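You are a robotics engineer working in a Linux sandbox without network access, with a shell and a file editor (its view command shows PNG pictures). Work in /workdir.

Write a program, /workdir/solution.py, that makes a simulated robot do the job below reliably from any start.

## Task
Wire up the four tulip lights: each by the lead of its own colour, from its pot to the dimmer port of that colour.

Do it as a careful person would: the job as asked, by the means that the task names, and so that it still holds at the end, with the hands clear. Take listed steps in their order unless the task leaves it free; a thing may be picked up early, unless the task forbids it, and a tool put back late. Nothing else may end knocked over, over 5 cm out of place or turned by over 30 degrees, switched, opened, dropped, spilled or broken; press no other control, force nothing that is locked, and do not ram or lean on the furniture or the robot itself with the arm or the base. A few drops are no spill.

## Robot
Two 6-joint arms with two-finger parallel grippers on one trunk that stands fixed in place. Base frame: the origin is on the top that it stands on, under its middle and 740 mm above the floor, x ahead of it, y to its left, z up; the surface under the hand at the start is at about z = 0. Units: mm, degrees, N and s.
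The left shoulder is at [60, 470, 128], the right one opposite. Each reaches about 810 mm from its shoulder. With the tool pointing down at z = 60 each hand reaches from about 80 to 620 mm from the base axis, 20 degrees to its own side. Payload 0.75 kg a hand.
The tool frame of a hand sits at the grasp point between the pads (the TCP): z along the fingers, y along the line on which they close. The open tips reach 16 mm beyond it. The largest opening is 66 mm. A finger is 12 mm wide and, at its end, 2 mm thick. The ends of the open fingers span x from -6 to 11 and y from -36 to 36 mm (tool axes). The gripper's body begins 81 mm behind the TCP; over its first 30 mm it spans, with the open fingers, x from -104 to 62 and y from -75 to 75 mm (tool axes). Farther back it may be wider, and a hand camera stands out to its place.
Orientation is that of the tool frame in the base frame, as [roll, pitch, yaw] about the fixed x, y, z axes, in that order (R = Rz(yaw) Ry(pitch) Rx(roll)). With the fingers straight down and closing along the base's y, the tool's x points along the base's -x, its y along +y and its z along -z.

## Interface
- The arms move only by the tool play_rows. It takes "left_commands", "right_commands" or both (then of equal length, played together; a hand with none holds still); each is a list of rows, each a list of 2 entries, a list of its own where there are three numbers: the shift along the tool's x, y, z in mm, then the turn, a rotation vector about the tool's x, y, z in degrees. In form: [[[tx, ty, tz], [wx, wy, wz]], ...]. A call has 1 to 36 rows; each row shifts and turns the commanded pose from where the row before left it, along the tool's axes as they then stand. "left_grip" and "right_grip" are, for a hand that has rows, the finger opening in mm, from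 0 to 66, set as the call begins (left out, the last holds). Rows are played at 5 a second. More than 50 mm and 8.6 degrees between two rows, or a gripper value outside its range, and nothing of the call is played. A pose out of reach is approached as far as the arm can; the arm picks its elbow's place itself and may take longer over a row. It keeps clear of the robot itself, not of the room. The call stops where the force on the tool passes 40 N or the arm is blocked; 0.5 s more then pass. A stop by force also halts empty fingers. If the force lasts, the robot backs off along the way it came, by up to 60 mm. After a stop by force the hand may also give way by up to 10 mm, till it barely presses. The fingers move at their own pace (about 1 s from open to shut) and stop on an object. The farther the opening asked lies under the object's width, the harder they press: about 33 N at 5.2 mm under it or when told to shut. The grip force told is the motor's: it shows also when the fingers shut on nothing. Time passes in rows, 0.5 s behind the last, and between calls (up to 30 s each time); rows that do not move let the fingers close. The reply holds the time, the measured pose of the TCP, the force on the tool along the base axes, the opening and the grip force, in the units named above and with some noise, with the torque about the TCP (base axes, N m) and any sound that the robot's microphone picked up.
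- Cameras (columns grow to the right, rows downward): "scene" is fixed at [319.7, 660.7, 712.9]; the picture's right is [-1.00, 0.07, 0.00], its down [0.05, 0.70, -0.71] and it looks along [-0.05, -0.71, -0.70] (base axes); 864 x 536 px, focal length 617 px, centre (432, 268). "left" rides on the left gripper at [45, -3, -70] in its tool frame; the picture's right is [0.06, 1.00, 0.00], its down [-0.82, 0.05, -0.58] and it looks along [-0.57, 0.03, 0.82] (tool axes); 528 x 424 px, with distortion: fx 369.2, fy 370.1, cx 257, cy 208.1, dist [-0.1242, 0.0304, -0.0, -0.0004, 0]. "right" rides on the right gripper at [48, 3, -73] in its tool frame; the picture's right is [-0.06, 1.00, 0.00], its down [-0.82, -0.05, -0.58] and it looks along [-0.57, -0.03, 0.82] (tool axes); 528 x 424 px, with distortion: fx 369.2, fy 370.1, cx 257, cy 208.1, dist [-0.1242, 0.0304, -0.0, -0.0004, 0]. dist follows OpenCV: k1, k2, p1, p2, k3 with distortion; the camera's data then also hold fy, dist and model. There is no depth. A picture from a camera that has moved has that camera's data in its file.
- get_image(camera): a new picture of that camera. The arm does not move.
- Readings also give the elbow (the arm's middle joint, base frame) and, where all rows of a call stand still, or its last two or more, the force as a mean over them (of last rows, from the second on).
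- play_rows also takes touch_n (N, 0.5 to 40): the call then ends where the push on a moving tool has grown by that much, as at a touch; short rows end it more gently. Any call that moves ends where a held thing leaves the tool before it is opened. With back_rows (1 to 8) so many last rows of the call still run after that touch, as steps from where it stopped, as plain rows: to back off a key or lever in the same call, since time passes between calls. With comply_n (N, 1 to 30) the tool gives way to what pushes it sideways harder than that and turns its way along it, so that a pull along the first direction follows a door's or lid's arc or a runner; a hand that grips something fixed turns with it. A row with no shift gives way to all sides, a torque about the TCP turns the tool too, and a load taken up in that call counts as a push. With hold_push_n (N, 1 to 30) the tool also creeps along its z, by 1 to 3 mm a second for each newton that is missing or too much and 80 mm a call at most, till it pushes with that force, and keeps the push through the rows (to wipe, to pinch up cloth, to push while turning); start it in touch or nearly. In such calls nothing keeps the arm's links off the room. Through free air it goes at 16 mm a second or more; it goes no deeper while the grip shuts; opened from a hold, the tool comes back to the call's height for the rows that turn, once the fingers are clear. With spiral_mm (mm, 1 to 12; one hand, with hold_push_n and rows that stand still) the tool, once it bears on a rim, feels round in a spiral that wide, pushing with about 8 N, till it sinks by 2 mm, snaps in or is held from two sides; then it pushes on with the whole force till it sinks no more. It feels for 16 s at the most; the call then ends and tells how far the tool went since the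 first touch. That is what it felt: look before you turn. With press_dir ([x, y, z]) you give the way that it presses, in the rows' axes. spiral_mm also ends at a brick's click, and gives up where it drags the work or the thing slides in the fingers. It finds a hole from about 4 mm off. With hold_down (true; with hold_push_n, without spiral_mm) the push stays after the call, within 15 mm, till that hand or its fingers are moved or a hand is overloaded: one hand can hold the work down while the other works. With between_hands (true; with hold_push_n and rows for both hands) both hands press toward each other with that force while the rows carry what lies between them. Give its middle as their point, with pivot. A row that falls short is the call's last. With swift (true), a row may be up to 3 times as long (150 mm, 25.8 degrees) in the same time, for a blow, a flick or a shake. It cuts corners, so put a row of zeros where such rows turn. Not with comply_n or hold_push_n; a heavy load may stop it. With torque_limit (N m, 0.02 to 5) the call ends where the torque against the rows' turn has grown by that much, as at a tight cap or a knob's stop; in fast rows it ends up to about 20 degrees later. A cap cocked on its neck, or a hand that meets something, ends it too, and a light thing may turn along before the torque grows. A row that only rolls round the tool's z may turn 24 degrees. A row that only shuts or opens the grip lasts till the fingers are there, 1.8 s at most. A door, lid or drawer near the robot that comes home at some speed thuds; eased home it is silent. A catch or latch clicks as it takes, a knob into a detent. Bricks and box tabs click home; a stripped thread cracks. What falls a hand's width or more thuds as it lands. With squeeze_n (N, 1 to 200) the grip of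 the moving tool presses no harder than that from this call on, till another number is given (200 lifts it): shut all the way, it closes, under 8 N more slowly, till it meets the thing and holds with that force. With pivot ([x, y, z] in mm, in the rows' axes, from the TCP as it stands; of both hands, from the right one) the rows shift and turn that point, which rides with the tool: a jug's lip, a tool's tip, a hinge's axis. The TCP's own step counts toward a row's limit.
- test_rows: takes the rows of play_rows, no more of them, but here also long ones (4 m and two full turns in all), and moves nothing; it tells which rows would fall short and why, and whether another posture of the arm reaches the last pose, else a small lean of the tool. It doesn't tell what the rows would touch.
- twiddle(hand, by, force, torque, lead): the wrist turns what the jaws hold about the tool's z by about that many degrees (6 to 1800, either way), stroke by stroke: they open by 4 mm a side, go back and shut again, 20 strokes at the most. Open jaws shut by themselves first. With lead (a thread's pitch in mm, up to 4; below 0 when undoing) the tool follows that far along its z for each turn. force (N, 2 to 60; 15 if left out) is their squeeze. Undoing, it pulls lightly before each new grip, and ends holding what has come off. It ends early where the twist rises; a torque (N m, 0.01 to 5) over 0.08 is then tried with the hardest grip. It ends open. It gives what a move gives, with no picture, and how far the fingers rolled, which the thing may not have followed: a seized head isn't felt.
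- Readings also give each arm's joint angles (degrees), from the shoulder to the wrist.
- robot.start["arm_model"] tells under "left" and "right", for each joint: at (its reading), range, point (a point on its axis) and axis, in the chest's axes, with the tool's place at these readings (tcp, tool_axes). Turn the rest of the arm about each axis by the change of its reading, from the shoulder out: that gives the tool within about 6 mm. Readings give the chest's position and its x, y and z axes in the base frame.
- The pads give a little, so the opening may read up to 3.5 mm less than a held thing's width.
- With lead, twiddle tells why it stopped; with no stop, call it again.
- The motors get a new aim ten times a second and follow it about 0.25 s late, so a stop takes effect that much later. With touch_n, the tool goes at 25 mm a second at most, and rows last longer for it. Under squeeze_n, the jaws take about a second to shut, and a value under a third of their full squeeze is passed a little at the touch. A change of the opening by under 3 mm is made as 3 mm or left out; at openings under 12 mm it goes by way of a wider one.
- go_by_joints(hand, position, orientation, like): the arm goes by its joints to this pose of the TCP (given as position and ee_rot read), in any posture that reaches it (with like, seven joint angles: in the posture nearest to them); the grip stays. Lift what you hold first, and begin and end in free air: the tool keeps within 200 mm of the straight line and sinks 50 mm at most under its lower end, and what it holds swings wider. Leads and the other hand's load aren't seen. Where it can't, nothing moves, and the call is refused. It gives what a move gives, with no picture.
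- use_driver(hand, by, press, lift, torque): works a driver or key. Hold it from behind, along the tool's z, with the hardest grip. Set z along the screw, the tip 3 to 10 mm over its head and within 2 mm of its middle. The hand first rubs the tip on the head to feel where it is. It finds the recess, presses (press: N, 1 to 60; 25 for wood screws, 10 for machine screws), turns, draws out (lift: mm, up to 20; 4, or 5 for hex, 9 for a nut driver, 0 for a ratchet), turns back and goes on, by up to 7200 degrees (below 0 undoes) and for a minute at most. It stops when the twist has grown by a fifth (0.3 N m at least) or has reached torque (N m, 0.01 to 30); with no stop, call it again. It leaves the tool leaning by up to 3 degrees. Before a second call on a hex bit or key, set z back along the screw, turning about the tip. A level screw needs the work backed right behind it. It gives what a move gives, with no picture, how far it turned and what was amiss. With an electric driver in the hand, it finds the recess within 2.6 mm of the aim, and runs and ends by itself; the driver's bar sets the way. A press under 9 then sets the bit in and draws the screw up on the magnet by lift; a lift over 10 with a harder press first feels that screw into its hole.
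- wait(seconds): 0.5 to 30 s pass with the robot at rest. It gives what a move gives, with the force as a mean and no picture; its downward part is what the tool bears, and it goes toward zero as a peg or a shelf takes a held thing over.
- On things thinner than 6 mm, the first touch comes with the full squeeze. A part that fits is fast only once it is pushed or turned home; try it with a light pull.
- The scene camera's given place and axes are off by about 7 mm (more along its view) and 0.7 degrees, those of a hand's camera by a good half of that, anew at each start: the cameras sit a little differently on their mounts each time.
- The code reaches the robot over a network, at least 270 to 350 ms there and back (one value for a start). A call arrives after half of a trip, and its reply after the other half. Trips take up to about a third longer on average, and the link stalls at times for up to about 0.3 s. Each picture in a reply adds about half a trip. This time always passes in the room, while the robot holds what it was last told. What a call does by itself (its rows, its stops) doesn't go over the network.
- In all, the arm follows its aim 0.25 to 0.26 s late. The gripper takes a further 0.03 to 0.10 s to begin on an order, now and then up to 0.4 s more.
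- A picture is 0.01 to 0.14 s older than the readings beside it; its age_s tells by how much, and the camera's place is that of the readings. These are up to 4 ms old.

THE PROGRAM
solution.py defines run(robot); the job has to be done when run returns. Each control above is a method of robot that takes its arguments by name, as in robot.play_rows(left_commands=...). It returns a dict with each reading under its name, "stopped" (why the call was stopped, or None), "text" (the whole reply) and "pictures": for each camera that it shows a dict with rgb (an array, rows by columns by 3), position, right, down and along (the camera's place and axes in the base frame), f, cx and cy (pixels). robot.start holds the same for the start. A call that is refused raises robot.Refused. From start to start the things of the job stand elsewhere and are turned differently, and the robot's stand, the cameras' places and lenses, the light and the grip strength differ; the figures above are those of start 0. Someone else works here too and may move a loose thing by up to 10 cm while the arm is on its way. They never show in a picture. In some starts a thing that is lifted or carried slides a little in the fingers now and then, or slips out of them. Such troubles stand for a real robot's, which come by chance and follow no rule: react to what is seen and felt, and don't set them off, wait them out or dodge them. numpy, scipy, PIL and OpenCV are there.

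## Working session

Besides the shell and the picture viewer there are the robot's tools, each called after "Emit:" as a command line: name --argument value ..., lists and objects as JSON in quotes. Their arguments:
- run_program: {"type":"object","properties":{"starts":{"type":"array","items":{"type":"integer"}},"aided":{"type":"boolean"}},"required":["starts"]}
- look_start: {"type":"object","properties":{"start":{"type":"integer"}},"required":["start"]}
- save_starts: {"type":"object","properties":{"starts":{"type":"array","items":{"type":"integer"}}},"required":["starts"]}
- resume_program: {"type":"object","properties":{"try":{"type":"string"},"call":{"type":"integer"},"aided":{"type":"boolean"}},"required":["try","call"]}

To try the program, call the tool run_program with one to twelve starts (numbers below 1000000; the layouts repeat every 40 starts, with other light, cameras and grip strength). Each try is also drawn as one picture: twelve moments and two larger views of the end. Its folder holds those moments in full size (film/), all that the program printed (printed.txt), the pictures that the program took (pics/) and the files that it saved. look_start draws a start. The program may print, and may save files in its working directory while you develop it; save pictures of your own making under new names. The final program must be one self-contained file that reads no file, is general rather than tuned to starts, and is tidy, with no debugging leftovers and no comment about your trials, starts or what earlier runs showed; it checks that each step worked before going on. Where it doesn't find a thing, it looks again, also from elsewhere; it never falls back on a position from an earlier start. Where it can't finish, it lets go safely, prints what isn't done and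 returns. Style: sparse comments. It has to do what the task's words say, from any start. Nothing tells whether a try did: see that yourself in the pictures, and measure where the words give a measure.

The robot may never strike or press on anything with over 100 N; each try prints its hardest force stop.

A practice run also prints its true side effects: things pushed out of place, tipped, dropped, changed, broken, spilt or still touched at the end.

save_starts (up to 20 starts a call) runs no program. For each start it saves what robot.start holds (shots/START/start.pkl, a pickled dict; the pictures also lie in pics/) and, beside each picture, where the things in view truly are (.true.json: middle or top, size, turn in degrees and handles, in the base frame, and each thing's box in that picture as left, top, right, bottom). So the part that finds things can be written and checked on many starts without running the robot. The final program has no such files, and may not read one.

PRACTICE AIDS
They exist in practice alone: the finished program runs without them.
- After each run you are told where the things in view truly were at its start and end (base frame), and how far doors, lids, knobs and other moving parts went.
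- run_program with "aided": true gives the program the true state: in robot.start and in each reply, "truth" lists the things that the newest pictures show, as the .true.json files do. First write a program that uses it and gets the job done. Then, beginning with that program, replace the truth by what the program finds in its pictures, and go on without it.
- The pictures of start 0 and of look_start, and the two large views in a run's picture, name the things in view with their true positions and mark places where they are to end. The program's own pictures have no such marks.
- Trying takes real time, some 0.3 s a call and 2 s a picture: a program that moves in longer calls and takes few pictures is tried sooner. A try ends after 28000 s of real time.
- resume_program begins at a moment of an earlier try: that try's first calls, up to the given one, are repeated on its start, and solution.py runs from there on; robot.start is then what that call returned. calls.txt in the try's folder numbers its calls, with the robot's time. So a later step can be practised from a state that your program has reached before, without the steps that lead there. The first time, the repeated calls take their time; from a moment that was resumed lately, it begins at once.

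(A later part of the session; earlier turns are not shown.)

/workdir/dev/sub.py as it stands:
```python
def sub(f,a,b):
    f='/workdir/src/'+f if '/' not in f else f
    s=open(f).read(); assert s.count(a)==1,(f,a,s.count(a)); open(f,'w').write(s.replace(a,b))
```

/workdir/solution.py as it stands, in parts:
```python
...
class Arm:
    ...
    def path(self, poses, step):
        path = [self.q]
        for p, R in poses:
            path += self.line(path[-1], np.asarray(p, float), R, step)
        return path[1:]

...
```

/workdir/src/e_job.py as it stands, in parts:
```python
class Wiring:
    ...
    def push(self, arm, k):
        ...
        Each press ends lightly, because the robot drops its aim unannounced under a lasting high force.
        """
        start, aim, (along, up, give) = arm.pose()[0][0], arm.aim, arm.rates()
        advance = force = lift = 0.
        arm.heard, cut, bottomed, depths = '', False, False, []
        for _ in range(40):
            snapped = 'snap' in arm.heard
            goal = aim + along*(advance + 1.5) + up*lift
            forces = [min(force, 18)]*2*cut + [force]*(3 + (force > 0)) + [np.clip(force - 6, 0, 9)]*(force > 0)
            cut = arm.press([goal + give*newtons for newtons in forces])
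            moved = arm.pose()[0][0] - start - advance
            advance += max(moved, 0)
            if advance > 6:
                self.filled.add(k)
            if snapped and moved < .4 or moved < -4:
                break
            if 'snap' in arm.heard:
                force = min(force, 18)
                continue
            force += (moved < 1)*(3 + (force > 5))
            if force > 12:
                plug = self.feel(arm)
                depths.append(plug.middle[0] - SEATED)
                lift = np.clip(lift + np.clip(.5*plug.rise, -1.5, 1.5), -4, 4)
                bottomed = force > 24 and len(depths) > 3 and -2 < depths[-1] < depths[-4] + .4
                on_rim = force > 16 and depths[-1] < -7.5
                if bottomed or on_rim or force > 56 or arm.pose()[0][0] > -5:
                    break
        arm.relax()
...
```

```bash
cd /workdir && cat src/c_arm.py src/d_row.py
```

```text
class Stopped(Exception):
    """A step could not be planned, was cut short or did not work."""


TROUBLE = (Stopped, ValueError, ArithmeticError, cv2.error)


class Arm:
    """One arm: its calibration against the row, and moves that allow for its joints' friction."""
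    # Expected size of: six joint offsets, the camera's shift and turn on its mount, the row's place.
    SPREAD = np.array([.5, .4, .4, 3, 2, 3, 3, 3, 7, .35, .35, .35, 200, 200, 3])
    # N m per degree.
    STIFFNESS = np.array([3, 4.5, 5.5, 1.6, 4, 1])

    def __init__(self, robot, side):
        self.robot, self.side = robot, side
        self.sign = 1 if side == 'left' else -1
        self.chain = Chain(robot.start['arm_model'][side], np.array(robot.start['chest position']))
        position, axes = self.camera_reading(robot.start['pictures'][side])
        self.mount = self.chain.tool.T @ (position - self.chain.tcp), self.chain.tool.T @ axes
        self.errors, self.expected = np.zeros((2, 15))
        self.sightings = []
        self.finger_end = self.fingers = None
        self.q = self.aim = self.chain.at.copy()
        self.command = self.chain.tcp, self.chain.tool
        # How far each joint's aim leads it while it falls, and while it rises.
        self.lag = np.array([[-.25, -1.2, -.6, -.3, -.3, -.3], [.25, .55, .55, .3, .3, .3]])
        self.rising = np.ones(6, bool)
        self.gap, self.force, self.heard = OPEN, np.zeros(3), ''

    @staticmethod
    def camera_reading(picture):
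        axes = np.array([picture['right'], picture['down'], picture['along']]).T
        return np.array(picture['position']), Rotation.from_matrix(axes).as_matrix()

    @property
    def origin(self):
        return self.errors[12:]

    def mounted(self, errors):
        return self.mount[0] + self.mount[1] @ errors[6:9], self.mount[1] @ turn(errors[9:12])

    def camera(self, q, errors):
        p, R, _, _ = self.chain.forward(q + errors[:6])
        place, axes = self.mounted(errors)
        return p + R @ place - errors[12:], R @ axes

    @property
    def tip(self):
        """The middle between the fingers' ends, in the tool frame."""
        if self.finger_end is None:
            return FINGER_END
        place, axes = self.mounted(self.errors)
        return place + axes @ self.finger_end

    def pose(self, q=None):
        """Where the fingers' ends truly are, and the tool's axes."""
        p, R, _, _ = self.chain.forward((self.q if q is None else q) + self.errors[:6])
        return p + R @ self.tip - self.origin, R

    def call(self, control, **arguments):
        try:
            reply = control(**arguments)
        except self.robot.Refused as refusal:
            raise Stopped(refusal) from None
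        self.heard += str(reply.get('heard', ''))
        return reply

    def look(self):
        picture = self.call(self.robot.get_image, camera=self.side)['pictures'][self.side]
        position, axes = self.camera_reading(picture)
        R = axes @ self.mount[1].T
        q = self.chain.inverse(position - R @ self.mount[0], R, self.q)
        self.q = self.q if q is None else q
        view = View(picture)
        view.q = self.q
        return self.locate(view)

    def locate(self, view):
        view.position, view.axes = self.camera(view.q, self.errors)
        return view

    def calibrate(self, view, matches):
        """Refits the arm's errors, with these (socket, pixel) pairs added to the earlier ones."""
        self.sightings += [(view.q, k, view.local_ray(uv)[:2]) for k, uv in matches]
        q, k, seen = map(np.array, zip(*self.sightings))

        def misses(x):
            errors = self.expected + x*self.SPREAD
            position, axes = self.camera(q, errors)
            local = np.einsum('nji,nj->ni', axes, SOCKETS[k] - position)
            miss = ((local[:, :2]/local[:, 2:] - seen)*view.focal/.5).ravel()
            miss = miss/(1 + (miss/4)**2)**.25
            if self.finger_end is None:
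                return np.r_[miss, x]
            place, axes = self.mounted(errors)
            return np.r_[miss, x, (place + axes @ self.finger_end - FINGER_END)/1.5]

        fit = least_squares(misses, (self.errors - self.expected)/self.SPREAD, max_nfev=40)
        self.errors = self.expected + fit.x*self.SPREAD
        self.locate(view)

    def measure_fingers(self, views):
        brightest = np.max([view.value for view in views], 0)
        self.fingers = ndimage.binary_dilation(brightest < .5, iterations=3)
        end = find_finger_end(views[0], brightest, self.gap, self.mount[1])
        if end is not None and np.linalg.norm(self.mount[0] + self.mount[1] @ end - FINGER_END) < 30:
            self.finger_end = end
        self.calibrate(views[0], [])

    def wrist(self, p, R):
        """From the shoulder to the wrist."""
        return p + self.origin - R @ self.tip - 200*R[:, 2] - self.chain.points[1]

    def posture(self, p, R, near=None):
        """Joint readings that put the fingers' ends at this pose, or None."""
        wrist = self.wrist(p, R)
        if np.linalg.norm(wrist) > 594:
            return None
        if near is None:
            bearing = np.degrees(np.arctan2(-self.sign*wrist[1], wrist[0]))
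            near = np.array([bearing, 10, 95, 0, 65, np.clip(wrap(bearing + self.sign*heading_of(R)), -170, 170)])
        q = self.chain.inverse(p + self.origin - R @ self.tip, R, near + self.errors[:6])
        return None if q is None or not self.allowed(q) else q - self.errors[:6]

    def allowed(self, q):
        """Within the joints' ranges, off the wrist's singularity, the elbow off the side wall."""
        elbow = self.chain.forward(q)[2][2]
        within = (q > self.chain.range[:, 0] + 6).all() and (q < self.chain.range[:, 1] - 6).all()
        return within and q[4] > 11 and elbow[1] > min(-488, self.origin[1] - 510)

    def line(self, q, p, R, step):
        """Postures along a straight line from posture q, or by the joints where a line won't do."""
        here, axes = self.pose(q)
        w = turn_vector(axes.T @ R)
        count = int(max(np.linalg.norm(p - here)/step, np.linalg.norm(w)/(step/4 + 1))) + 1
        path = [q]
        for t in np.arange(1, count + 1)/count:
            path.append(self.posture(here + (p - here)*t, axes @ turn(w*t), path[-1]))
            if path[-1] is None or np.abs(path[-1] - path[-2]).max() > 20:
                goal = self.posture(p, R)
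                if goal is None:
                    raise Stopped('out of reach')
                count = max(count, int(np.abs(goal - q).max()/6) + 1)
                return [q + (goal - q)*t for t in np.arange(1, count + 1)/count]
        return path[1:]

    def path(self, poses, step):
        path = [self.q]
        for p, R in poses:
            path += self.line(path[-1], np.asarray(p, float), R, step)
        return path[1:]

    def follow(self, path, **options):
        """Through these postures, each joint aimed beyond them by what its friction takes."""
        anchor, aims = self.q, []
        for q in path:
            moving = np.abs(q - anchor) > .04
            self.rising = np.where(moving, q > anchor, self.rising)
            anchor = np.where(moving, q, anchor)
            aims.append(q + self.lag[self.rising*1, range(6)])
        self.play(aims, **options)
        if np.linalg.norm(self.pose()[0] - self.pose(path[-1])[0]) > 22:
            self.anchor(self.q)
            raise Stopped('the hand did not get where it was sent')
        self.lag[self.rising*1, range(6)] += .7*np.clip(path[-1] - self.q, -1.2, 1.2)
        self.lag = np.clip(self.lag, -3, 3)

    def move(self, *poses, step=25., **options):
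        """Through these poses of the fingers' ends; returns by how much the last was missed."""
        self.follow(self.path(poses, step), **options)
        return self.pose()[0] - poses[-1][0]

    def approach(self, p, R, way, within):
        """Comes to a pose along this way, again and again until it is met squarely."""
        for tries in range(6):
            miss = self.move((p - way, R), (p, R), step=5)
            miss = np.linalg.norm(np.cross(miss, unit(way)))
            if miss < within*(1 + tries/5):
                break
        if miss > 4:
            raise Stopped('the hand is held off its way')
        return miss

    def rates(self):
        """Changes of the joints' aims for a mm along x, for a mm upward and for a newton along x."""
        _, _, points, axes = self.chain.forward(self.q + self.errors[:6])
        levers = np.cross(axes, self.pose()[0] + self.origin - points)
        inverse = np.linalg.inv(np.vstack([np.radians(levers.T), axes.T]))
        return inverse[:, 0], inverse[:, 2], levers[:, 0]/1000/self.STIFFNESS

    def press(self, aims):
        """Plays aims that may well pass the robot's force limit; tells whether they were cut short."""
        try:
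            self.play(aims)
        except Stopped:
            return True
        return False

    def relax(self):
        self.play([self.q + self.lag.mean(0)]*2)

    def grip(self, opening, **options):
        self.play([self.aim]*2, grip=opening, **options)

    def play(self, aims, grip=None, **options):
        rows, (here, axes) = [], self.command
        for p, R in zip(*self.chain.forward(np.array(aims))[:2]):
            w = turn_vector(axes.T @ R)
            count = int(max(np.linalg.norm(p - here)/45, np.linalg.norm(w)/8)) + 1
            rows += [[((p - here) @ axes @ turn(w*i/count)/count).tolist(), (w/count).tolist()] for i in range(count)]
            here, axes = p, R
        if grip is not None:
            options[self.side + '_grip'] = grip
        for first in range(0, len(rows), 36):
            options[self.side + '_commands'] = rows[first:first + 36]
            self.read(self.call(self.robot.play_rows, **options))
        self.aim, self.command = aims[-1], (here, axes)

    def anchor(self, aim):
        """Names an aim in absolute terms, so that later rows count from a known pose."""
        p, R = self.chain.forward(aim)[:2]
        angles = Rotation.from_matrix(R).as_euler('xyz', degrees=True)
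        self.read(self.call(self.robot.go_by_joints, hand=self.side, position=p.tolist(),
                            orientation=angles.tolist(), like=np.insert(aim, 2, 0).tolist()))
        self.aim, self.command = aim, (p, R)

    def read(self, reply):
        self.gap = reply[self.side + '_finger_gap']
        self.force = np.array(reply.get(self.side + '_mean force', reply[self.side + '_ft_force']))
        joints = np.array(reply[self.side + '_joint angles'])[Chain.JOINTS]
        R = Rotation.from_euler('xyz', reply[self.side + '_ee_rot'], degrees=True).as_matrix()
        q = self.chain.inverse(np.array(reply[self.side + '_position']), R, joints)
        self.q = joints if q is None or np.abs(q - joints).max() > .6 else q
        if reply['stopped']:
            self.aim, self.command = self.q, self.chain.forward(self.q)[:2]
            raise Stopped(reply['stopped'])


def match_row(arm, view, holes):
    """Tells which sockets these holes are when the row's place is unknown; returns its place and the pairs."""
    if len(holes) < 3:
        return None
    places = np.array([view.meet(uv, 2, SOCKETS[0, 2]) for _, uv, _ in holes])
    in_pot = np.array([colour == 'clay' for colour, _, _ in holes])
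    unlike = in_pot[:, None] != np.isin(range(8), POTS)
    found = {}
    for i, j in zip(*np.triu_indices(len(holes), 1)):
        for a in np.flatnonzero(~unlike[i]):
            for b in np.flatnonzero(~unlike[j]):
                if a == b:
                    continue
                way = (places[i] - places[j])/(SOCKETS[a, 1] - SOCKETS[b, 1])
                if not .85 < np.linalg.norm(way) < 1.18 or unit(way)[1] < .95:
                    continue
                middle = places[i] - way*SOCKETS[a, 1]
                away = np.linalg.norm(places[:, None] - middle - way*SOCKETS[:, 1:2], axis=-1) + 99*unlike
                pairs = tuple((n, away[n].argmin()) for n in np.flatnonzero(away.min(1) < 6))
                found[pairs] = middle*[1, 1, 0]
    ranked = sorted(found, key=len, reverse=True)
    if not ranked or len(ranked[0]) < 3 or any(len(r) == len(ranked[0]) for r in ranked[1:]):
        return None
    return found[ranked[0]] + arm.origin, [(k, holes[n][1]) for n, k in ranked[0]]


def match_holes(view, holes, within):
    """Pairs holes with the sockets that are expected within so many mm of them."""
    scale = view.focal[0]/np.maximum((SOCKETS - view.position) @ view.axes[:, 2], 1)
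    expected = view.project(SOCKETS)
    pairs = {}
    for colour, uv, radius in holes:
        away = np.linalg.norm(expected - uv, axis=1)/scale
        k = int(away.argmin())
        if away[k] < within and (colour == 'clay') == (k in POTS) and .55 < radius/scale[k]/HOLE_RADIUS < 1.35:
            pairs[k] = colour, uv
    return pairs



def row_shape():
    """Balls, as (x, y, z, radius), that cover what a hand could meet on the row."""
    balls = [(45, 0, 82, 18)]
    for y, half, top in [(0, 94, 78)] + [(SOCKETS[k, 1], 34, 70) for k in POTS]:
        for across in np.linspace(y - half, y + half, half//4 + 1):
            balls += [(0, across, z, 0) for z in np.linspace(0, top, 10)]
            balls += [(x, across, top, 0) for x in range(12, 70, 12)]
    for y in SOCKETS[POTS, 1]:
        balls += [(22 + z*.2, y, z, 5) for z in range(70, 200, 8)]
        balls += [(14 + z*.3, y + s*(z - 80)*.4, z, 12) for z in range(90, 160, 10) for s in (-1, 1)]
        balls += [(FLOWER[0], y, FLOWER[2] + z, 32) for z in (-12, 18)]
    return np.array(balls, float)


def plug_shape(plug):
    return np.array([(*plug.along(at), 7 if at > -12 else 4) for at in range(-21, 12, 5)])


def cord_shape(a, b):
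    """Where on the table the cord between two plugs is to be expected: in a bow behind them."""
    a_end, b_end = a.along(-24.5)[:2], b.along(-24.5)[:2]
    depth = np.sqrt(max(2*(CORD/np.pi)**2 - np.sum((a_end - b_end)**2)/4, 0))
    angle = np.radians(np.c_[0:181:2])
    bow = depth*np.abs(np.sin(angle))**.7*unit(a.axis + b.axis + 1e-3)[:2]
    return a_end + (b_end - a_end)*(1 - np.cos(angle))/2 - bow


def clearance(balls, p, R, gap):
    """The least distance between these balls and a hand with its fingers' ends at this pose."""
    boxes = [(0, -(a + b)/2, 5 + .17*b, gap/2 + 3 + .4*b, (b - a)/2) for a, b in zip(SLICES, SLICES[1:])]
    x, z, *half = np.array(boxes + HAND).T
    balls = balls[np.linalg.norm(balls[:, :3] - p, axis=1) < 300]
    outside = np.abs(((balls[:, :3] - p) @ R)[:, None] - np.c_[x, 0*x, z]) - np.array(half).T
    return (np.linalg.norm(np.maximum(outside, 0), axis=-1) - balls[:, 3:] + np.minimum(outside.max(-1), 0)).min(initial=99)
```

```bash
cd /workdir && cat src/a_geometry.py src/b_vision.py && cat dev/hooks.py dev/sub.py dev/pl.sh build.sh
```

```text
"""Wires each tulip light's pot to the dimmer port of its colour.

All places are in the row frame: the base axes, with the origin on the table under the middle
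of the dimmer's front. The sockets face -x. Units are mm and degrees.
"""
import itertools
from contextlib import suppress
from functools import cache
from typing import NamedTuple

import cv2
import numpy as np
from scipy import ndimage
from scipy.optimize import least_squares
from scipy.spatial.transform import Rotation

COLOURS = ('red', 'yellow', 'blue', 'white')
X, Y, Z = np.eye(3)

SOCKETS = np.array([[0, y, 45.] for y in (250, 155, 63, 21, -21, -63, -155, -250)])
POTS, PORTS = (0, 1, 6, 7), (2, 3, 4, 5)
HOLE_RADIUS = 3.7
FLOWER = np.array([70., 0, 217])

# A plug's rings as (place along its axis from the middle of its body, radius).
BODY = ((-14.5, 6.1), (-13.6, 6.9), (13.6, 6.9), (14.5, 6.1))
BOOT = ((-24.5, 2.7), (-14.5, 4.))
BOOT_MIDDLE = -19.5
SHOULDER, PIN_END = 14.5, 23.5
# A plug's middle lies this high on the table, and this far out when it is home.
LYING, SEATED = 7., -13.2
CORD = 360.
HEADINGS = np.arange(0., 360, 10)

# The edge that ends a finger, in the tool frame.
FINGER_END = np.array([4., 0, 16.5])
FINGER_HALF_WIDTH = 5.
OPEN, AJAR, GRIPPED, SHUT = 66., 22., 12.5, 2.
# The hand from the fingers' ends on: tapering slices of the fingers, then boxes (x, z, half sizes).
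SLICES = (0, 6, 14, 25, 40, 65, 97)
HAND = [(0, -160, 38, 75, 65), (-72, -124, 36, 22, 27), (46, -95, 16, 18, 20)]


def turn(vector):
    """Rotation matrices for rotation vectors in degrees."""
    w = np.radians(np.asarray(vector, float))
    angle = np.sqrt((w*w).sum(-1))[..., None, None] + 1e-12
    k = np.zeros(w.shape + (3,))
    k[..., 0, 1], k[..., 0, 2], k[..., 1, 2] = -w[..., 2], w[..., 1], -w[..., 0]
    k = (k - np.swapaxes(k, -1, -2))/angle
    return np.eye(3) + np.sin(angle)*k + (1 - np.cos(angle))*(k @ k)


def turn_vector(matrix):
    return Rotation.from_matrix(matrix).as_rotvec(degrees=True)


def attitude(heading, tilt, lean=0.):
    """Tool axes with the fingers tilted toward the heading and the hand leaning about it."""
    return turn(Z*heading) @ turn(X*lean) @ turn(-Y*tilt) @ np.diag([-1., 1, -1])


def heading_of(axes):
    return np.degrees(np.arctan2(-axes[0, 1], axes[1, 1]))


def direction(heading, rise=0.):
    return turn(Z*heading) @ turn(-Y*rise) @ X


def unit(v):
    return v/np.linalg.norm(v, axis=-1, keepdims=True)


def wrap(angle):
    return (angle + 180) % 360 - 180


class Chain:
    """Nominal kinematics of one arm, in the base frame."""
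    JOINTS = [0, 1, 3, 4, 5, 6]

    def __init__(self, model, chest):
        self.at = np.array(model['at'])[self.JOINTS]
        self.range = np.array(model['range'])[self.JOINTS]
        self.points = np.array(model['point'])[self.JOINTS] + chest
        self.axes = unit(np.array(model['axis'])[self.JOINTS])
        self.tcp = np.array(model['tcp']) + chest
        self.tool = Rotation.from_matrix(np.array(model['tool_axes']).T).as_matrix()

    def forward(self, q):
        """Tool place and axes, then the joints' points and axes, for one or many postures."""
        steps = turn(self.axes*(q - self.at)[..., None])
        R = np.broadcast_to(np.eye(3), q.shape[:-1] + (3, 3))
        shift, points, axes = 0, [], []
        for i in range(6):
            points.append(R @ self.points[i] + shift)
            axes.append(R @ self.axes[i])
            R = R @ steps[..., i, :, :]
            shift = points[-1] - R @ self.points[i]
        return R @ self.tcp + shift, R @ self.tool, np.stack(points, -2), np.stack(axes, -2)

    def inverse(self, p, R, q):
        """The posture near q that gives this tool pose, or None."""
        for _ in range(40):
            here, axes_here, points, axes = self.forward(q)
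            miss = np.r_[(p - here)/5, turn_vector(R @ axes_here.T)]
            if np.abs(miss).max() < 1e-3:
                return q
            J = np.vstack([np.radians(np.cross(axes, here - points).T)/5, axes.T])
            step = np.linalg.solve(J.T @ J + 1e-5*np.eye(6), J.T @ miss)
            q = q + step*min(1, 20/np.abs(step).max())
        return None


class View:
    """A hand camera's picture, balanced so that the table is white, and the camera's pose."""

    def __init__(self, picture):
        self.focal = np.array([picture['f'], picture.get('fy', picture['f'])])
        self.centre = np.array([picture['cx'], picture['cy']])
        self.dist = np.array(picture.get('dist', np.zeros(5)), float)
        self.position, self.axes = np.zeros(3), np.eye(3)
        rgb = picture['rgb'].astype(np.float32)
        few = cv2.GaussianBlur(rgb, (0, 0), 2)[::4, ::4].reshape(-1, 3)
        top = few.max(1)
        pale = np.ptp(few, axis=1) <= max(.25, np.percentile(np.ptp(few, axis=1)/(top + 1), 10))*(top + 1)
        pale &= top >= np.percentile(top[pale], 80)
        self.rgb = cv2.GaussianBlur(rgb/np.maximum(np.median(few[pale], axis=0), 1), (0, 0), .7)
        hue, sat, self.value = cv2.split(cv2.cvtColor(self.rgb, cv2.COLOR_RGB2HSV))
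        chroma = sat*self.value
        self.masks = {
            'red': ((hue > 335) | (hue < 6)) & (sat > .4) & (chroma > .12),
            'yellow': (hue > 36) & (hue < 68) & (sat > .4) & (chroma > .15),
            'blue': (hue > 203) & (hue < 248) & (sat > .34) & (chroma > .11),
            'white': (sat < .22) & (self.value > .48),
            'clay': (hue > 8) & (hue < 32) & (sat > .36) & (chroma > .09),
            'dark': (self.value < .36) & (chroma < .12)}
        # For each colour, the other leads, which may lie across its plugs.
        self.foreign = {colour: ndimage.binary_dilation(
            np.any([self.masks[c] for c in COLOURS if c not in (colour, 'white')], 0), iterations=2) for colour in COLOURS}

    def channel(self, colour):
        """A picture that is high on things of this colour."""
        r, g, b = cv2.split(self.rgb)
        return {'red': r - g, 'clay': r - b, 'yellow': (r + g)/2 - b, 'blue': b - r,
                'white': np.minimum(r, b), 'dark': -self.value}[colour]

    def pixels(self, local):
        a = local[..., :2]/np.maximum(local[..., 2:], 1)
        r2 = np.minimum((a*a).sum(-1, keepdims=True), 2)
        return a*(1 + self.dist[0]*r2 + self.dist[1]*r2*r2)*self.focal + self.centre

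    def project(self, points):
        return self.pixels((points - self.position) @ self.axes)

    def local_ray(self, uv):
        seen = a = (np.asarray(uv, float) - self.centre)/self.focal
        for _ in range(8):
            r2 = (a*a).sum(-1, keepdims=True)
            a = seen/(1 + self.dist[0]*r2 + self.dist[1]*r2*r2)
        return np.concatenate([a, np.ones(a.shape[:-1] + (1,))], -1)

    def meet(self, uv, axis, level):
        """Where a pixel's ray crosses the plane on which that coordinate has this level."""
        ray = self.axes @ self.local_ray(uv)
        return self.position + ray*(level - self.position[axis])/ray[axis]


def sample(image, uv, outside=0.):
    uv = np.asarray(uv, np.float32)
    flat = uv.reshape(-1, uv.shape[-2], 2) if uv.ndim > 1 else uv.reshape(1, 1, 2)
    values = cv2.remap(np.asarray(image, np.float32), flat, None, cv2.INTER_LINEAR, borderValue=outside)
    return values.reshape(uv.shape[:-1])


def share(mask, covered, uv):
    """How much of each run of pixels is in the mask, with the covered ones counting for little."""
    return sample(mask & ~covered, uv).mean(-1)/(1 - .8*sample(covered, uv).mean(-1))


def find_edges(image, uv, normals, reach):
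    """How far along each normal the image falls most steeply, and how steeply."""
    steps = np.arange(-reach - 1.5, reach + 1.6, .5)
    profile = sample(image, uv[:, None] + normals[:, None]*steps[:, None], np.nan)
    fall = np.nan_to_num(profile[:, :-4] - profile[:, 4:])
    steps = steps[2:-2]
    best = (fall*(1 - .4*(steps/reach)**2))[:, 1:-1].argmax(1) + 1
    a, b, c = (fall[np.arange(len(uv)), best + k] for k in (-1, 0, 1))
    return steps[best] + .5*np.clip((c - a)/np.maximum(2*(2*b - a - c), 1e-6), -1, 1), b


def find_holes(view):
    """Empty sockets as (colour around the hole, pixel, radius in pixels)."""
    holes = []
    for colour in COLOURS + ('clay',):
        contours, tree = cv2.findContours(view.masks[colour].astype(np.uint8), cv2.RETR_CCOMP,
                                          cv2.CHAIN_APPROX_NONE)
        for contour, (_, _, _, parent) in zip(contours, tree[0] if contours else []):
            if parent < 0 or len(contour) < 10:
                continue
            centre, size, angle = cv2.fitEllipse(contour)
            area, around = cv2.contourArea(contour), cv2.contourArea(contours[parent])
            if not .4*max(size) < min(size) < 60 or abs(area/(np.prod(size)*np.pi/4) - 1) > .2:
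                continue
            if colour != 'clay' and around > 40*area or around < 3*area:
                continue
            hole = hole_centre(view, colour, np.array(centre), np.array(size)/2 + 1, angle)
            if hole is not None:
                holes.append(hole)
    return holes


def hole_centre(view, colour, centre, radii, angle):
    span = int(1.6*radii.max() + 1)
    grid = np.stack(np.meshgrid(*[np.arange(-span, span + 1)]*2), -1) + centre.round()
    away = np.linalg.norm((grid - centre) @ turn(Z*angle)[:2, :2]/radii, axis=-1)
    tone = sample(view.channel(colour), grid, np.nan)
    if np.isnan(tone).any() or sample(view.value, centre) > .55:
        return None
    rim, core = np.median(tone[(away > 1.15) & (away < 1.6)]), np.median(tone[away < .6])
    if rim - core < .05:
        return None
    weight = np.clip(((rim - tone)/(rim - core) - .15)/.7, 0, 1)*(away < 1.25)
    middle = (grid*weight[..., None]).sum((0, 1))/weight.sum()
    return colour, middle, np.sqrt(weight.sum()/np.pi*radii.max()/radii.min())


def find_mouth(view, k, colour):
    """The pixel of one socket's hole, sought where it is expected; None if it is not open to view."""
    angles = np.linspace(0, 2*np.pi, 16, endpoint=False)
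    rim = view.project(SOCKETS[k] + HOLE_RADIUS*np.c_[0*angles, np.cos(angles), np.sin(angles)])
    centre, size, angle = cv2.fitEllipse(rim.astype(np.float32))
    for _ in range(4):
        hole = hole_centre(view, colour if k in PORTS else 'clay', np.array(centre), np.array(size)/2, angle)
        if hole is None:
            return None
        centre = hole[1]
    return centre if .6 < 2*hole[2]/max(size) < 1.1 else None


class Plug:
    """A plug's pose: the middle of its body and the way that its pin points."""

    def __init__(self, colour, middle, heading, rise=0., score=0.):
        self.colour, self.middle, self.heading, self.rise = colour, np.array(middle, float), wrap(heading), rise
        self.score = score

    @property
    def axis(self):
        return direction(self.heading, self.rise)

    def along(self, distance):
        return self.middle + self.axis*distance

    def changed(self, change):
        """Shifted along, across and up, then turned and raised."""
        return Plug(self.colour, self.middle + turn(Z*self.heading) @ change[:3],
                    self.heading + change[3], self.rise + change[4], self.score)

    def seen_from(self, p, R):
        axis = self.axis @ R
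        return Held(self.colour, (self.middle - p) @ R, np.degrees(np.arctan2(axis[2], -axis[0])))

    def place(self, points):
        return points @ (turn(Z*self.heading) @ turn(-Y*self.rise)).T + self.middle

    def outline(self, view, part, count):
        """Points of the plug on a part's silhouette, outward normals in the picture, the silhouette."""
        angles = np.linspace(0, 2*np.pi, 48, endpoint=False)
        ring = np.c_[0*angles, np.cos(angles), np.sin(angles)]
        points = np.vstack([X*at + ring*radius for at, radius in part])
        uv = view.project(self.place(points)).astype(np.float32)
        order = cv2.convexHull(uv, returnPoints=False)[:, 0]
        order = np.r_[order, order[0]]
        sides = np.diff(uv[order], axis=0)
        length = np.r_[0, np.cumsum(np.linalg.norm(sides, axis=1))]
        at = (np.arange(count) + .5)/count*length[-1]
        normals = unit(sides[np.searchsorted(length, at) - 1] @ [[0, -1.], [1, 0]])
        return np.stack([np.interp(at, length, c) for c in points[order].T], 1), normals, uv[order]


class Held(NamedTuple):
    """A plug in the fingers: its middle along the tool's axes, and the tool's tilt at which it lies level."""
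    colour: str
    middle: np.ndarray
    tilt: float

    def placed(self, p, R):
        axis = R @ turn(Y*self.tilt) @ -X
        return Plug(self.colour, p + R @ self.middle, np.degrees(np.arctan2(axis[1], axis[0])),
                    np.degrees(np.arcsin(axis[2])))

    def carried(self, middle, heading=0., lean=0.):
        """The pose of the fingers' ends that holds the plug level with its middle there."""
        R = attitude(heading, self.tilt, lean)
        return middle - R @ self.middle, R


def grasp(colour, tilt, forward):
    """A plug as held by fingers that end this far forward of its middle and halfway below it."""
    return Held(colour, np.array([-forward, 0, LYING/2]) @ attitude(0, tilt), tilt)


def inside(polygon, uv, margin=0.):
    return np.array([cv2.pointPolygonTest(polygon, (float(u), float(v)), True) > -margin for u, v in uv])


def plug_edges(view, plug, hidden, reach):
    """For each visible outline point: the point, its normal, the edge found, a weight, its part."""
    parts = [plug.outline(view, BODY, 72), plug.outline(view, BOOT, 36)]
    boot_in_front = (view.position - plug.along(-SHOULDER)) @ plug.axis < 0
    found = []
    for k, (points, normals, _) in enumerate(parts):
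        uv = view.project(plug.place(points))
        keep = sample(hidden, uv, 1.) < .5
        if k == (0 if boot_in_front else 1):
            keep &= ~inside(parts[1 - k][2], uv, 2)
        offset, strength = find_edges(view.channel('dark' if k else plug.colour), uv, normals, reach)
        weight = np.clip(strength/(.04 if plug.colour == 'white' and not k else .08) - .3, 0, 1)
        found.append([a[keep] for a in (points, normals, uv + normals*offset[:, None], weight, np.full(len(uv), k))])
    return [np.concatenate(a) for a in zip(*found)]


def fit_plug(view, guess, spread, hidden, reach=3.):
    """Fits a plug's outline to the picture; spread is how far each of its five measures may be off."""
    scale = view.focal[0]/np.linalg.norm(guess.middle - view.position)
    change, foreign = np.zeros(5), view.foreign[guess.colour]
    hidden = hidden | foreign
    for mm in (reach, reach, .6*reach, 1., .7):
        points, normals, edges, weight, part = plug_edges(view, guess.changed(change), hidden, max(2., mm*scale))
        if len(points) < 30:
            return guess.changed(change*0)

        def miss(c):
            return ((view.project(guess.changed(c).place(points)) - edges)*normals).sum(1)

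        for _ in range(3):
            error = miss(change)
            J = np.stack([(miss(change + d*.05) - error)/.05 for d in np.eye(5)], 1)
< truncated lines 341-347 >
...one]
    body = share(view.masks[plug.colour], foreign, view.project(plug.along(-8 + 18*line) + 4*Z))
    boot = share(view.masks['dark'], foreign, view.project(plug.along(-22 + 4*line) + Z))
    plug.score = float(np.sqrt(agree[0]*agree[1])*min(1, body + .35)*min(1, boot + .35))
    return plug


def strip(view, boots, along, across):
    """Pixels of strips fixed to a lying plug, for each place of its boot and each tenth degree of heading."""
    a, b = np.meshgrid(np.arange(along[0], along[1] + .1, 2.) - BOOT_MIDDLE, across)
    points = np.c_[a.ravel(), b.ravel(), 0*a.ravel()] @ np.swapaxes(turn(HEADINGS[:, None]*Z), 1, 2)
    return view.project(boots[:, None, None] + points)


def find_boots(view, dark):
    """Small dark spots on the table."""
    reach = 1.7*view.position[2]
    xs = np.arange(max(view.position[0] - reach, -460), min(view.position[0] + reach + 60, 10))
    x, y = np.meshgrid(xs, view.position[1] + np.arange(-reach, reach), indexing='ij')
    if len(xs) < 20:
        return np.zeros((0, 3))
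    table = np.dstack([x, y, np.full(x.shape, 7.)])
    seen = sample(dark, view.project(table))
    spot = cv2.GaussianBlur(seen, (0, 0), 2.2) - cv2.GaussianBlur(seen, (0, 0), 8)
    peaks = (spot > .22) & (spot >= cv2.dilate(spot, np.ones((7, 7))))
    return table[peaks][np.argsort(-spot[peaks])[:60]]


def find_plugs(view, hidden):
    """The plugs that lie on the table in this view."""
    boots = find_boots(view, view.masks['dark'] & ~hidden)
    if not len(boots):
        return []
    boots = (boots[:, None] + [[0, 0, 0], [2, 0, 0], [-2, 0, 0], [0, 2, 0], [0, -2, 0]]).reshape(-1, 3)
    body = strip(view, boots, (-11, 11), (-5, -2, 2, 5))
    flanks = strip(view, boots, (-9, 9), (-11, 11))
    dark = view.masks['dark'] & ~hidden
    boot = (sample(dark, strip(view, boots, (-24, -17), (-2, 0, 2))).mean(-1)
            - sample(dark, strip(view, boots, (-26, -18), (-9, 9))).mean(-1))
    fits = []
    for colour in COLOURS:
        filled = share(view.masks[colour] & ~hidden, view.foreign[colour], body)
        if colour == 'white':
            slope = cv2.GaussianBlur(np.hypot(*np.gradient(view.channel(colour))), (0, 0), 1.5)
            sides = [np.median(sample(slope, strip(view, boots, (-11, 11), [y])), -1) for y in (-7, 7)]
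            filled = filled**2*(.3 + .7*np.tanh(40*np.sqrt(sides[0]*sides[1])))
        else:
            filled -= .7*sample(view.masks[colour], flanks).mean(-1)
        score = np.maximum(filled, 0)*boot
        for _ in range(20 if colour == 'white' else 8):
            i, k = np.unravel_index(score.argmax(), score.shape)
            if score[i, k] < .2:
                break
            score[np.ix_(np.linalg.norm(boots - boots[i], axis=1) < 6, np.abs(wrap(HEADINGS - HEADINGS[k])) < 15)] = 0
            guess = Plug(colour, boots[i] - BOOT_MIDDLE*direction(HEADINGS[k]), HEADINGS[k])
            if not any(fit.score > .8 and overlap(fit, guess) for fit in fits):
                fits.append(fit_plug(view, guess, (5, 5, .6, 12, 2), hidden))
    plugs = []
    for plug in sorted(fits, key=lambda p: -p.score - .2*(p.colour != 'white')):
        if plug.score > .4 and not any(overlap(plug, other) for other in plugs):
            plugs.append(plug)
    return plugs


def find_held(view, expected, axes):
    """Fits the plug between the fingers, also where it has slid or tipped in them."""
    clear = np.zeros(view.value.shape, bool)
    best = fit_plug(view, expected, (3, 3, 3, 3, 8), clear)
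    if best.score < .65:
        for along, down, tip in itertools.product((-7, 0, 7), (0, 4), (-24, -12, 0, 12, 24)):
            guess = expected.changed(np.array([along, 0, 0, 0, tip]))
            guess.middle += down*axes[:, 2]
            best = max(best, fit_plug(view, guess, (4, 3, 3, 3, 10), clear), key=lambda p: p.score)
    return fit_plug(view, best, (3, 3, 3, 3, 8), clear, 1.)


def overlap(a, b):
    line = np.array([[-21.], [-10], [0], [10], [19]])
    return np.linalg.norm(a.along(line)[:, None, :2] - b.along(line)[:, :2], axis=-1).min() < 6.5


def find_finger_end(view, brightest, gap, to_camera):
    """The middle between the fingers' ends in the camera's frame, or None."""
    back = np.linspace(3, 30, 12)
    edge = np.r_[np.c_[np.linspace(-3.5, 3.5, 8), np.zeros(8)], np.c_[-FINGER_HALF_WIDTH - .165*back, -back]]
    outward = np.r_[np.tile([0, 1.], (8, 1)), np.tile([-1., 0], (12, 1))]
    points = np.vstack([np.insert(edge, 1, y, axis=1) for y in (-gap/2, gap/2)]) @ to_camera
    outward = np.tile(np.insert(outward, 1, 0, axis=1), (2, 1)) @ to_camera
    corners = np.array([[FINGER_HALF_WIDTH, y, 0] for y in (-gap/2, gap/2)]) @ to_camera
    labels, _ = ndimage.label(ndimage.binary_opening(brightest < .5, iterations=2))
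    tips = []
    for half in np.array_split(np.arange(labels.shape[1]), 2):
        low = labels[-60:, half]
        if not low.any():
            return None
        v, u = np.nonzero(labels[:, half] == np.bincount(low[low > 0]).argmax())
        inner = np.abs(half[u] - view.centre[0]) < .8*view.centre[0]
        tips.append([half[u[inner][v[inner] == v[inner].min()]].mean(), v[inner].min()])
    end = least_squares(lambda e: (view.pixels(corners + e) - tips).ravel(), [0, -15, 100.]).x
    for reach in (6, 3, 2):
        uv = view.pixels(points + end)
        along = view.pixels(points + end + np.cross(outward, to_camera[1])) - uv
        normals = unit(along @ [[0, 1.], [-1, 0]])
        normals *= np.sign(((view.pixels(points + end + outward) - uv)*normals).sum(1))[:, None]
        offset, strength = find_edges(-brightest, uv, normals, reach)
        edges = uv + normals*offset[:, None]
        fit = least_squares(lambda e: ((view.pixels(points + e) - edges)*normals).sum(1)*(strength > .08),
                            end, loss='soft_l1', f_scale=.5)
        end = fit.x
    return end if np.mean((np.abs(fit.fun) < 1) & (strength > .08)) > .7 else None



import pickle, os, sys, traceback, time, copy
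np.set_printoptions(precision=2, suppress=True, linewidth=220)
exec(open('/workdir/dev/draw.py').read())
LOG = sys.stdout if os.getcwd().endswith('workdir') else open('log.txt', 'w')
class Spy:
    def __init__(s, robot): s.r = robot; s.start = robot.start; s.Refused = robot.Refused; s.n = 0; s.log = []; s.truth = None; s.t = 0; s.grip = 0
    def __getattr__(s, name):
        def f(**k):
            r = getattr(s.r, name)(**k); s.n += 1
            s.log.append((name, k, {a: b for a, b in r.items() if a != 'pictures'}))
            s.truth = r.get('truth'); s.t = r.get('time_s', s.t); s.grip = max(s.grip, r.get('left_grasp_force', 0), r.get('right_grasp_force', 0))
            for l in r.get('text', '').split('\n'):
                if not l.startswith(('left_', 'right_', 'chest', 'time_s', 'stops so', 'left joints', 'right joints')) and name != 'get_image': print('   >>', s.n, l[:110], file=LOG)
            return r
        return f
D = type('D', (), dict(V=[], spy=None, job=None, moves=[], states={}, story=[], force=0))
def say(*a): print(f'[{D.spy.n} v{len(D.V) - 1}]', *a, flush=True, file=LOG)
def tell(a): D.story.append(a)
def truth(colour, near):
    T = [t for t in (D.spy.truth or []) if t['name'] == colour + ' plug']
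    if not T: return ''
    t = min(T, key=lambda t: np.linalg.norm(np.array(t['centre']) - near))
    return f"T{(np.array(t['centre']) - near).round(1)} h{t.get('yaw') + 90:.0f} r{t.get('tilt') - 90}"
def show(p, arm=None):
    if p is None: return 'None'
    return f'{p.colour} {p.middle.round(1)} h{p.heading:.1f} r{p.rise:.1f} s{p.score:.2f} ' + (truth(p.colour, p.middle + arm.origin) if arm else '')
def wrap_method(cls, name, after=None, before=None):
    old = getattr(cls, name)
    def new(self, *a, **k):
        if before: before(self, *a, **k)
        try: r = old(self, *a, **k)
        except Stopped as e:
            if name in ('connect', 'reseat', 'recover', 'prepare', 'inspect', 'search'): say(name, 'STOPPED', e); tell(f'!{D.spy.n}:{str(e)[:60]}')
            raise
        except Exception as e:
            if name in ('connect', 'reseat', 'recover', 'prepare', 'inspect', 'search'): say(name, 'ERROR', traceback.format_exc()); tell(f'!!ERROR{D.spy.n}:{str(e)[:60]}')
            raise
        if after: after(r, self, *a, **k)
        return r
    setattr(cls, name, new)
def _look(v, arm):
    v.number = len(D.V); v.found = []; v.tag = sys._getframe(2).f_code.co_name
    if v.tag in ('look_at', 'feel'): v.tag += '_' + sys._getframe(3).f_code.co_name
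    D.V.append(dict(side=arm.side, view=v, gap=arm.gap, call=D.spy.n, truth=D.spy.truth, arm=arm, pose=arm.pose(), held=D.job.held and tuple(D.job.held)))
    if len(D.V) > 8: flush(D.V[-9])
def flush(d):
    v = d.pop('view', None)
    if v is None: return
    cv2.imwrite(f'v{v.number:03d}_{v.tag}.jpg', draw(v, v.found, getattr(v, 'holes', ())), [1, 80])
    arm = d.pop('arm')
    d.update(jpg=cv2.imencode('.png', np.clip(v.rgb*160, 0, 255).astype(np.uint8)[::8, ::8])[1], tag=v.tag, origin=arm.origin.copy(), found=[p.__dict__ for p in v.found], **{k: getattr(v, k) for k in ('position', 'axes', 'q', 'focal', 'centre', 'dist')})
wrap_method(Arm, 'look', _look)
_fit_holes = find_holes
def find_holes(view):
    view.holes = _fit_holes(view); return view.holes
_match_holes = match_holes
def match_holes(view, holes, within):
    m = _match_holes(view, holes, within)
    if m: say('  holes', ' '.join(f'{k}:{(view.project(SOCKETS[k]) - uv).round(1)}' for k, (_, uv) in m.items()))
    return m
_find_mouth = find_mouth
def find_mouth(view, k, colour):
    uv = _find_mouth(view, k, colour)
    say('  mouth', k, None if uv is None else (view.meet(uv, 0, 0.) - SOCKETS[k])[1:])
    if uv is None: tell('nomouth')
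    else: view.holes = [(colour, uv, 8)]
    return uv
_find_held = find_held
def find_held(view, expected, axes):
    p = _find_held(view, expected, axes); view.found = [p]; arm = D.job.active
    h = p.seen_from(*arm.pose())
    say('  held', h.middle.round(1), f'{h.tilt:.1f} gap {arm.gap} |', show(p, arm)); return p
def _plugs(found, job, arm, view):
    view.found = found; say('  plugs', ' | '.join(f'{p.colour[0]}{p.middle[:2].round()}{p.heading:.0f} {p.score:.2f}' for p in found))
def snapshot(job):
    keep = {k: v for k, v in job.__dict__.items() if k not in ('robot', 'arms', 'active', 'row')}
    keep['seen'] = [p.__dict__ for p in job.seen]; keep['held'] = job.held and tuple(job.held)
    arms = [{k: v for k, v in a.__dict__.items() if k not in ('robot', 'chain', 'fingers')} for a in job.arms]
    D.states[D.spy.n] = copy.deepcopy((keep, arms, job.active and job.arms.index(job.active)))
def restore(robot, run, call):
    """The job as it was at this call of that run."""
    V, log, moves, fingers, states = pickle.load(open(f'/workdir/runs/{run}/views.pkl', 'rb'))
    robot.start = pickle.load(open(f'/workdir/runs/{run}/start.pkl', 'rb'))
    job = Wiring(robot); keep, arms, active = states[call]
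    job.__dict__.update(keep); job.seen = [Plug(**p) for p in keep['seen']]; job.held = keep['held'] and Held(*keep['held'])
    for a, d, f in zip(job.arms, arms, fingers): a.__dict__.update(d); a.fingers = f
    job.active = None if active is None else job.arms[active]
    return job
wrap_method(Wiring, 'sight_plugs', _plugs)
wrap_method(Wiring, 'get_bearings', lambda r, j, arm: say('bearings', arm.side, arm.errors, arm.tip, arm.finger_end))
wrap_method(Wiring, 'prepare', lambda r, j: say('colours', ''.join(j.colours[k][0] for k in range(8)), j.votes.max(1)))
wrap_method(Wiring, 'examine', lambda r, j, arm, *a: say('examined', show(r, arm)))
def _job(name):
    def f(j, k, plug=None, coming=()):
        snapshot(j); under = plug and sum(j.hindrance(j.ends(c), plug) for c in COLOURS)
        say('===', name, k, show(plug), under); tell(f'| {"shift" if coming else name[0]}{k}' + (f' under{under:.0f}' if under and under > 3 else ''))
    return f
wrap_method(Wiring, 'connect', before=_job('connect'))
wrap_method(Wiring, 'reseat', before=_job('reseat'))
wrap_method(Wiring, 'recover', before=lambda j: (snapshot(j), say('recover')))
wrap_method(Wiring, 'inspect', before=lambda j: (snapshot(j), say('=== inspect'), tell('| inspect')))
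wrap_method(Wiring, 'search', before=lambda j, k: (say('search'), tell('search')))
wrap_method(Wiring, 'lay', before=lambda j, arm, laid: (say('lay', show(laid)), tell('lay')))
wrap_method(Wiring, 'pick', before=lambda j, arm, plug, held: (say('pick', arm.side, held), tell(arm.side[0].upper() + (f'{held.tilt}' if held.tilt != 30 else ''))))
def _lean(r, j, *a):
    if sys._getframe(2).f_code.co_name == 'line_up' and r[1]: say('lean', r); tell(f'lean{r[1]}')
wrap_method(Wiring, 'best_lean', _lean)
def _pushed(r, j, arm, k): say('pushed', r); tell(f'F{D.force:.0f}' + ('' if 'snap' in arm.heard else 'bottomed' if r else 'FAILED')); D.force = 0
wrap_method(Wiring, 'push', _pushed, before=lambda j, *a: snapshot(j))
def _seated(r, j, view, k):
    if r: view.found = view.found + [r]
    say('seated', k, show(r, j.active))
    if r is None or abs(r.middle[0] - SEATED) > 1.5: tell(f'x{k}:{r and round(r.middle[0], 1)}')
wrap_method(Wiring, 'sight_seated', _seated)
wrap_method(Arm, 'approach', lambda r, arm, *a: say(f'  approach {r:.2f}'))
def _press(r, arm, aims):
    f = sys._getframe(2).f_locals; D.force = max(D.force, f['force'])
    say(f"  push adv {f['advance']:.1f} F {f['force']} lift {f['lift']:.1f} at", arm.pose()[0].round(1), arm.force.round(), 'CUT'*r)
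wrap_method(Arm, 'press', _press)
wrap_method(Arm, 'play', lambda r, arm, aims, **k: D.moves.append((arm.side, sys._getframe(2).f_code.co_name, D.spy.n, np.array(aims), arm.q.copy(), arm.force, arm.rising.copy())))
_init = Wiring.__init__
def _new(self, robot): _init(self, robot); D.job = self
Wiring.__init__ = _new
_run = run
def run(robot):
    D.spy = Spy(robot); t0 = time.time()
    if 'arm_model' in robot.start: pickle.dump(robot.start, open('start.pkl', 'wb'))
    try: _run(D.spy)
    except Exception: traceback.print_exc(file=LOG); print('CRASH', traceback.format_exc()[-300:])
    finally:
        for d in D.V: flush(d)
        pickle.dump((D.V, D.spy.log, D.moves, [a.fingers for a in D.job.arms], D.states), open('views.pkl', 'wb'))
        end = f'home {len(D.job.home)} grip {D.spy.grip} ' + ' '.join(D.story)[:900]
        say('END', end); print(end)
def sub(f,a,b):
    f='/workdir/src/'+f if '/' not in f else f
    s=open(f).read(); assert s.count(a)==1,(f,a,s.count(a)); open(f,'w').write(s.replace(a,b))
#!/bin/sh
# usage: pl.sh run from to  (call numbers)
awk -v a=$2 -v b=$3 '{n=$0; sub(/^ *(>> |\[)/,"",n); n=n+0; if(n>=a&&n<=b) print}' /workdir/runs/$1/log.txt | grep -v 'holes\|plugs' | sed 's/the force on the tool passed its limit//; s/(the readings.*//; s/push adv/adv/; s/  */ /g; s/\(red\|white\|yellow\|blue\) \[/[/' | cut -c1-${4:-150}
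cat src/a_geometry.py src/b_vision.py src/c_arm.py src/d_row.py src/e_job.py $1 > solution.py
```

```bash
cd /workdir && python3 - <<'E'
import sys; sys.path.insert(0,'dev')
from sub import sub
sub('e_job.py', """            forces = [min(force, 18)]*2*cut + [force]*(3 + (force > 0)) + [np.clip(force - 6, 0, 9)]*(force > 0)
""", """            forces = [force]*4 + [np.clip(force - 6, 0, 9)] if force else [0]*3
            if cut:
                forces = [min(force, 18)]*2 + forces
""")
sub('e_job.py', """            force += (moved < 1)*(3 + (force > 5))
""", """            if moved < 1:
                force += 4 if force > 5 else 3
""")
E
sh build.sh dev/hooks.py; python3 -m pyflakes solution.py 2>&1 | head; python3 dev/dry.py plain 0 3 27 | tail -5
```

```text
python3.13: No module named pyflakes
3 [450.  30.] 8 7s ['shift2[-124.  -12.]', 'lay[-90. -40.]', 'P4', 'shift7[ -68. -166.]', 'lay[ -70. -180.]', 'under2:17'] []
27 [ 350. -120.] 8 2s ['under4:46', 'under5:11'] []
```

Emit:
run_program --starts '[3]' --aided true

```text
start 3: the program ran to its end; ended at 667 s after 377 calls; force stops 1, the hardest at 40 N; side effects: none; picture: runs/023_start3/film.png
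truly, at the start (base frame, mm): red lead middle [293.0, 274.0, 3.0]; red plug middle [397.0, 323.0, 7.0], turned -83.0 degrees; red plug middle [406.0, 252.0, 7.0], turned -83.0 degrees; white lead middle [263.0, 86.0, 3.0]; white plug middle [366.0, 135.0, 7.0], turned -82.0 degrees; white plug middle [376.0, 64.0, 7.0], turned -82.0 degrees; yellow lead middle [214.0, 3.0, 4.0]; yellow plug middle [326.0, 18.0, 7.0], turned -99.0 degrees; yellow plug middle [317.0, -50.0, 7.0], turned -102.0 degrees; blue lead middle [288.0, -71.0, 3.0]; blue plug middle [402.0, -67.0, 7.0], turned -106.0 degrees; blue plug middle [382.0, -136.0, 7.0], turned -106.0 degrees
truly, at the end (base frame, mm): red lead middle [340.0, 166.0, 21.0]; red plug middle [436.0, 280.0, 45.0], turned -90.0 degrees; red plug middle [436.0, 51.0, 45.0], turned -90.0 degrees; white lead middle [339.0, 75.0, 20.0]; white plug middle [436.0, 185.0, 45.0], turned -89.0 degrees; white plug middle [436.0, -33.0, 45.0], turned -90.0 degrees; yellow lead middle [338.0, -20.0, 21.0]; yellow plug middle [436.0, 93.0, 45.0], turned -90.0 degrees; yellow plug middle [436.0, -125.0, 45.0], turned -90.0 degrees; blue lead middle [341.0, -103.0, 19.0]; blue plug middle [436.0, 9.0, 45.0], turned -89.0 degrees; blue plug middle [436.0, -220.0, 45.0], turned -90.0 degrees
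home 8 grip 31.6 | c1 L F10 | shift2 L25 lay | c4 R lean10 F18 | shift7 R25 lay | c6 R F18 | c2 L F10 | c5 L lean-10 F18 | c0 L F18 | c3 L F22 | c7 R nomouth F14 | inspect
```

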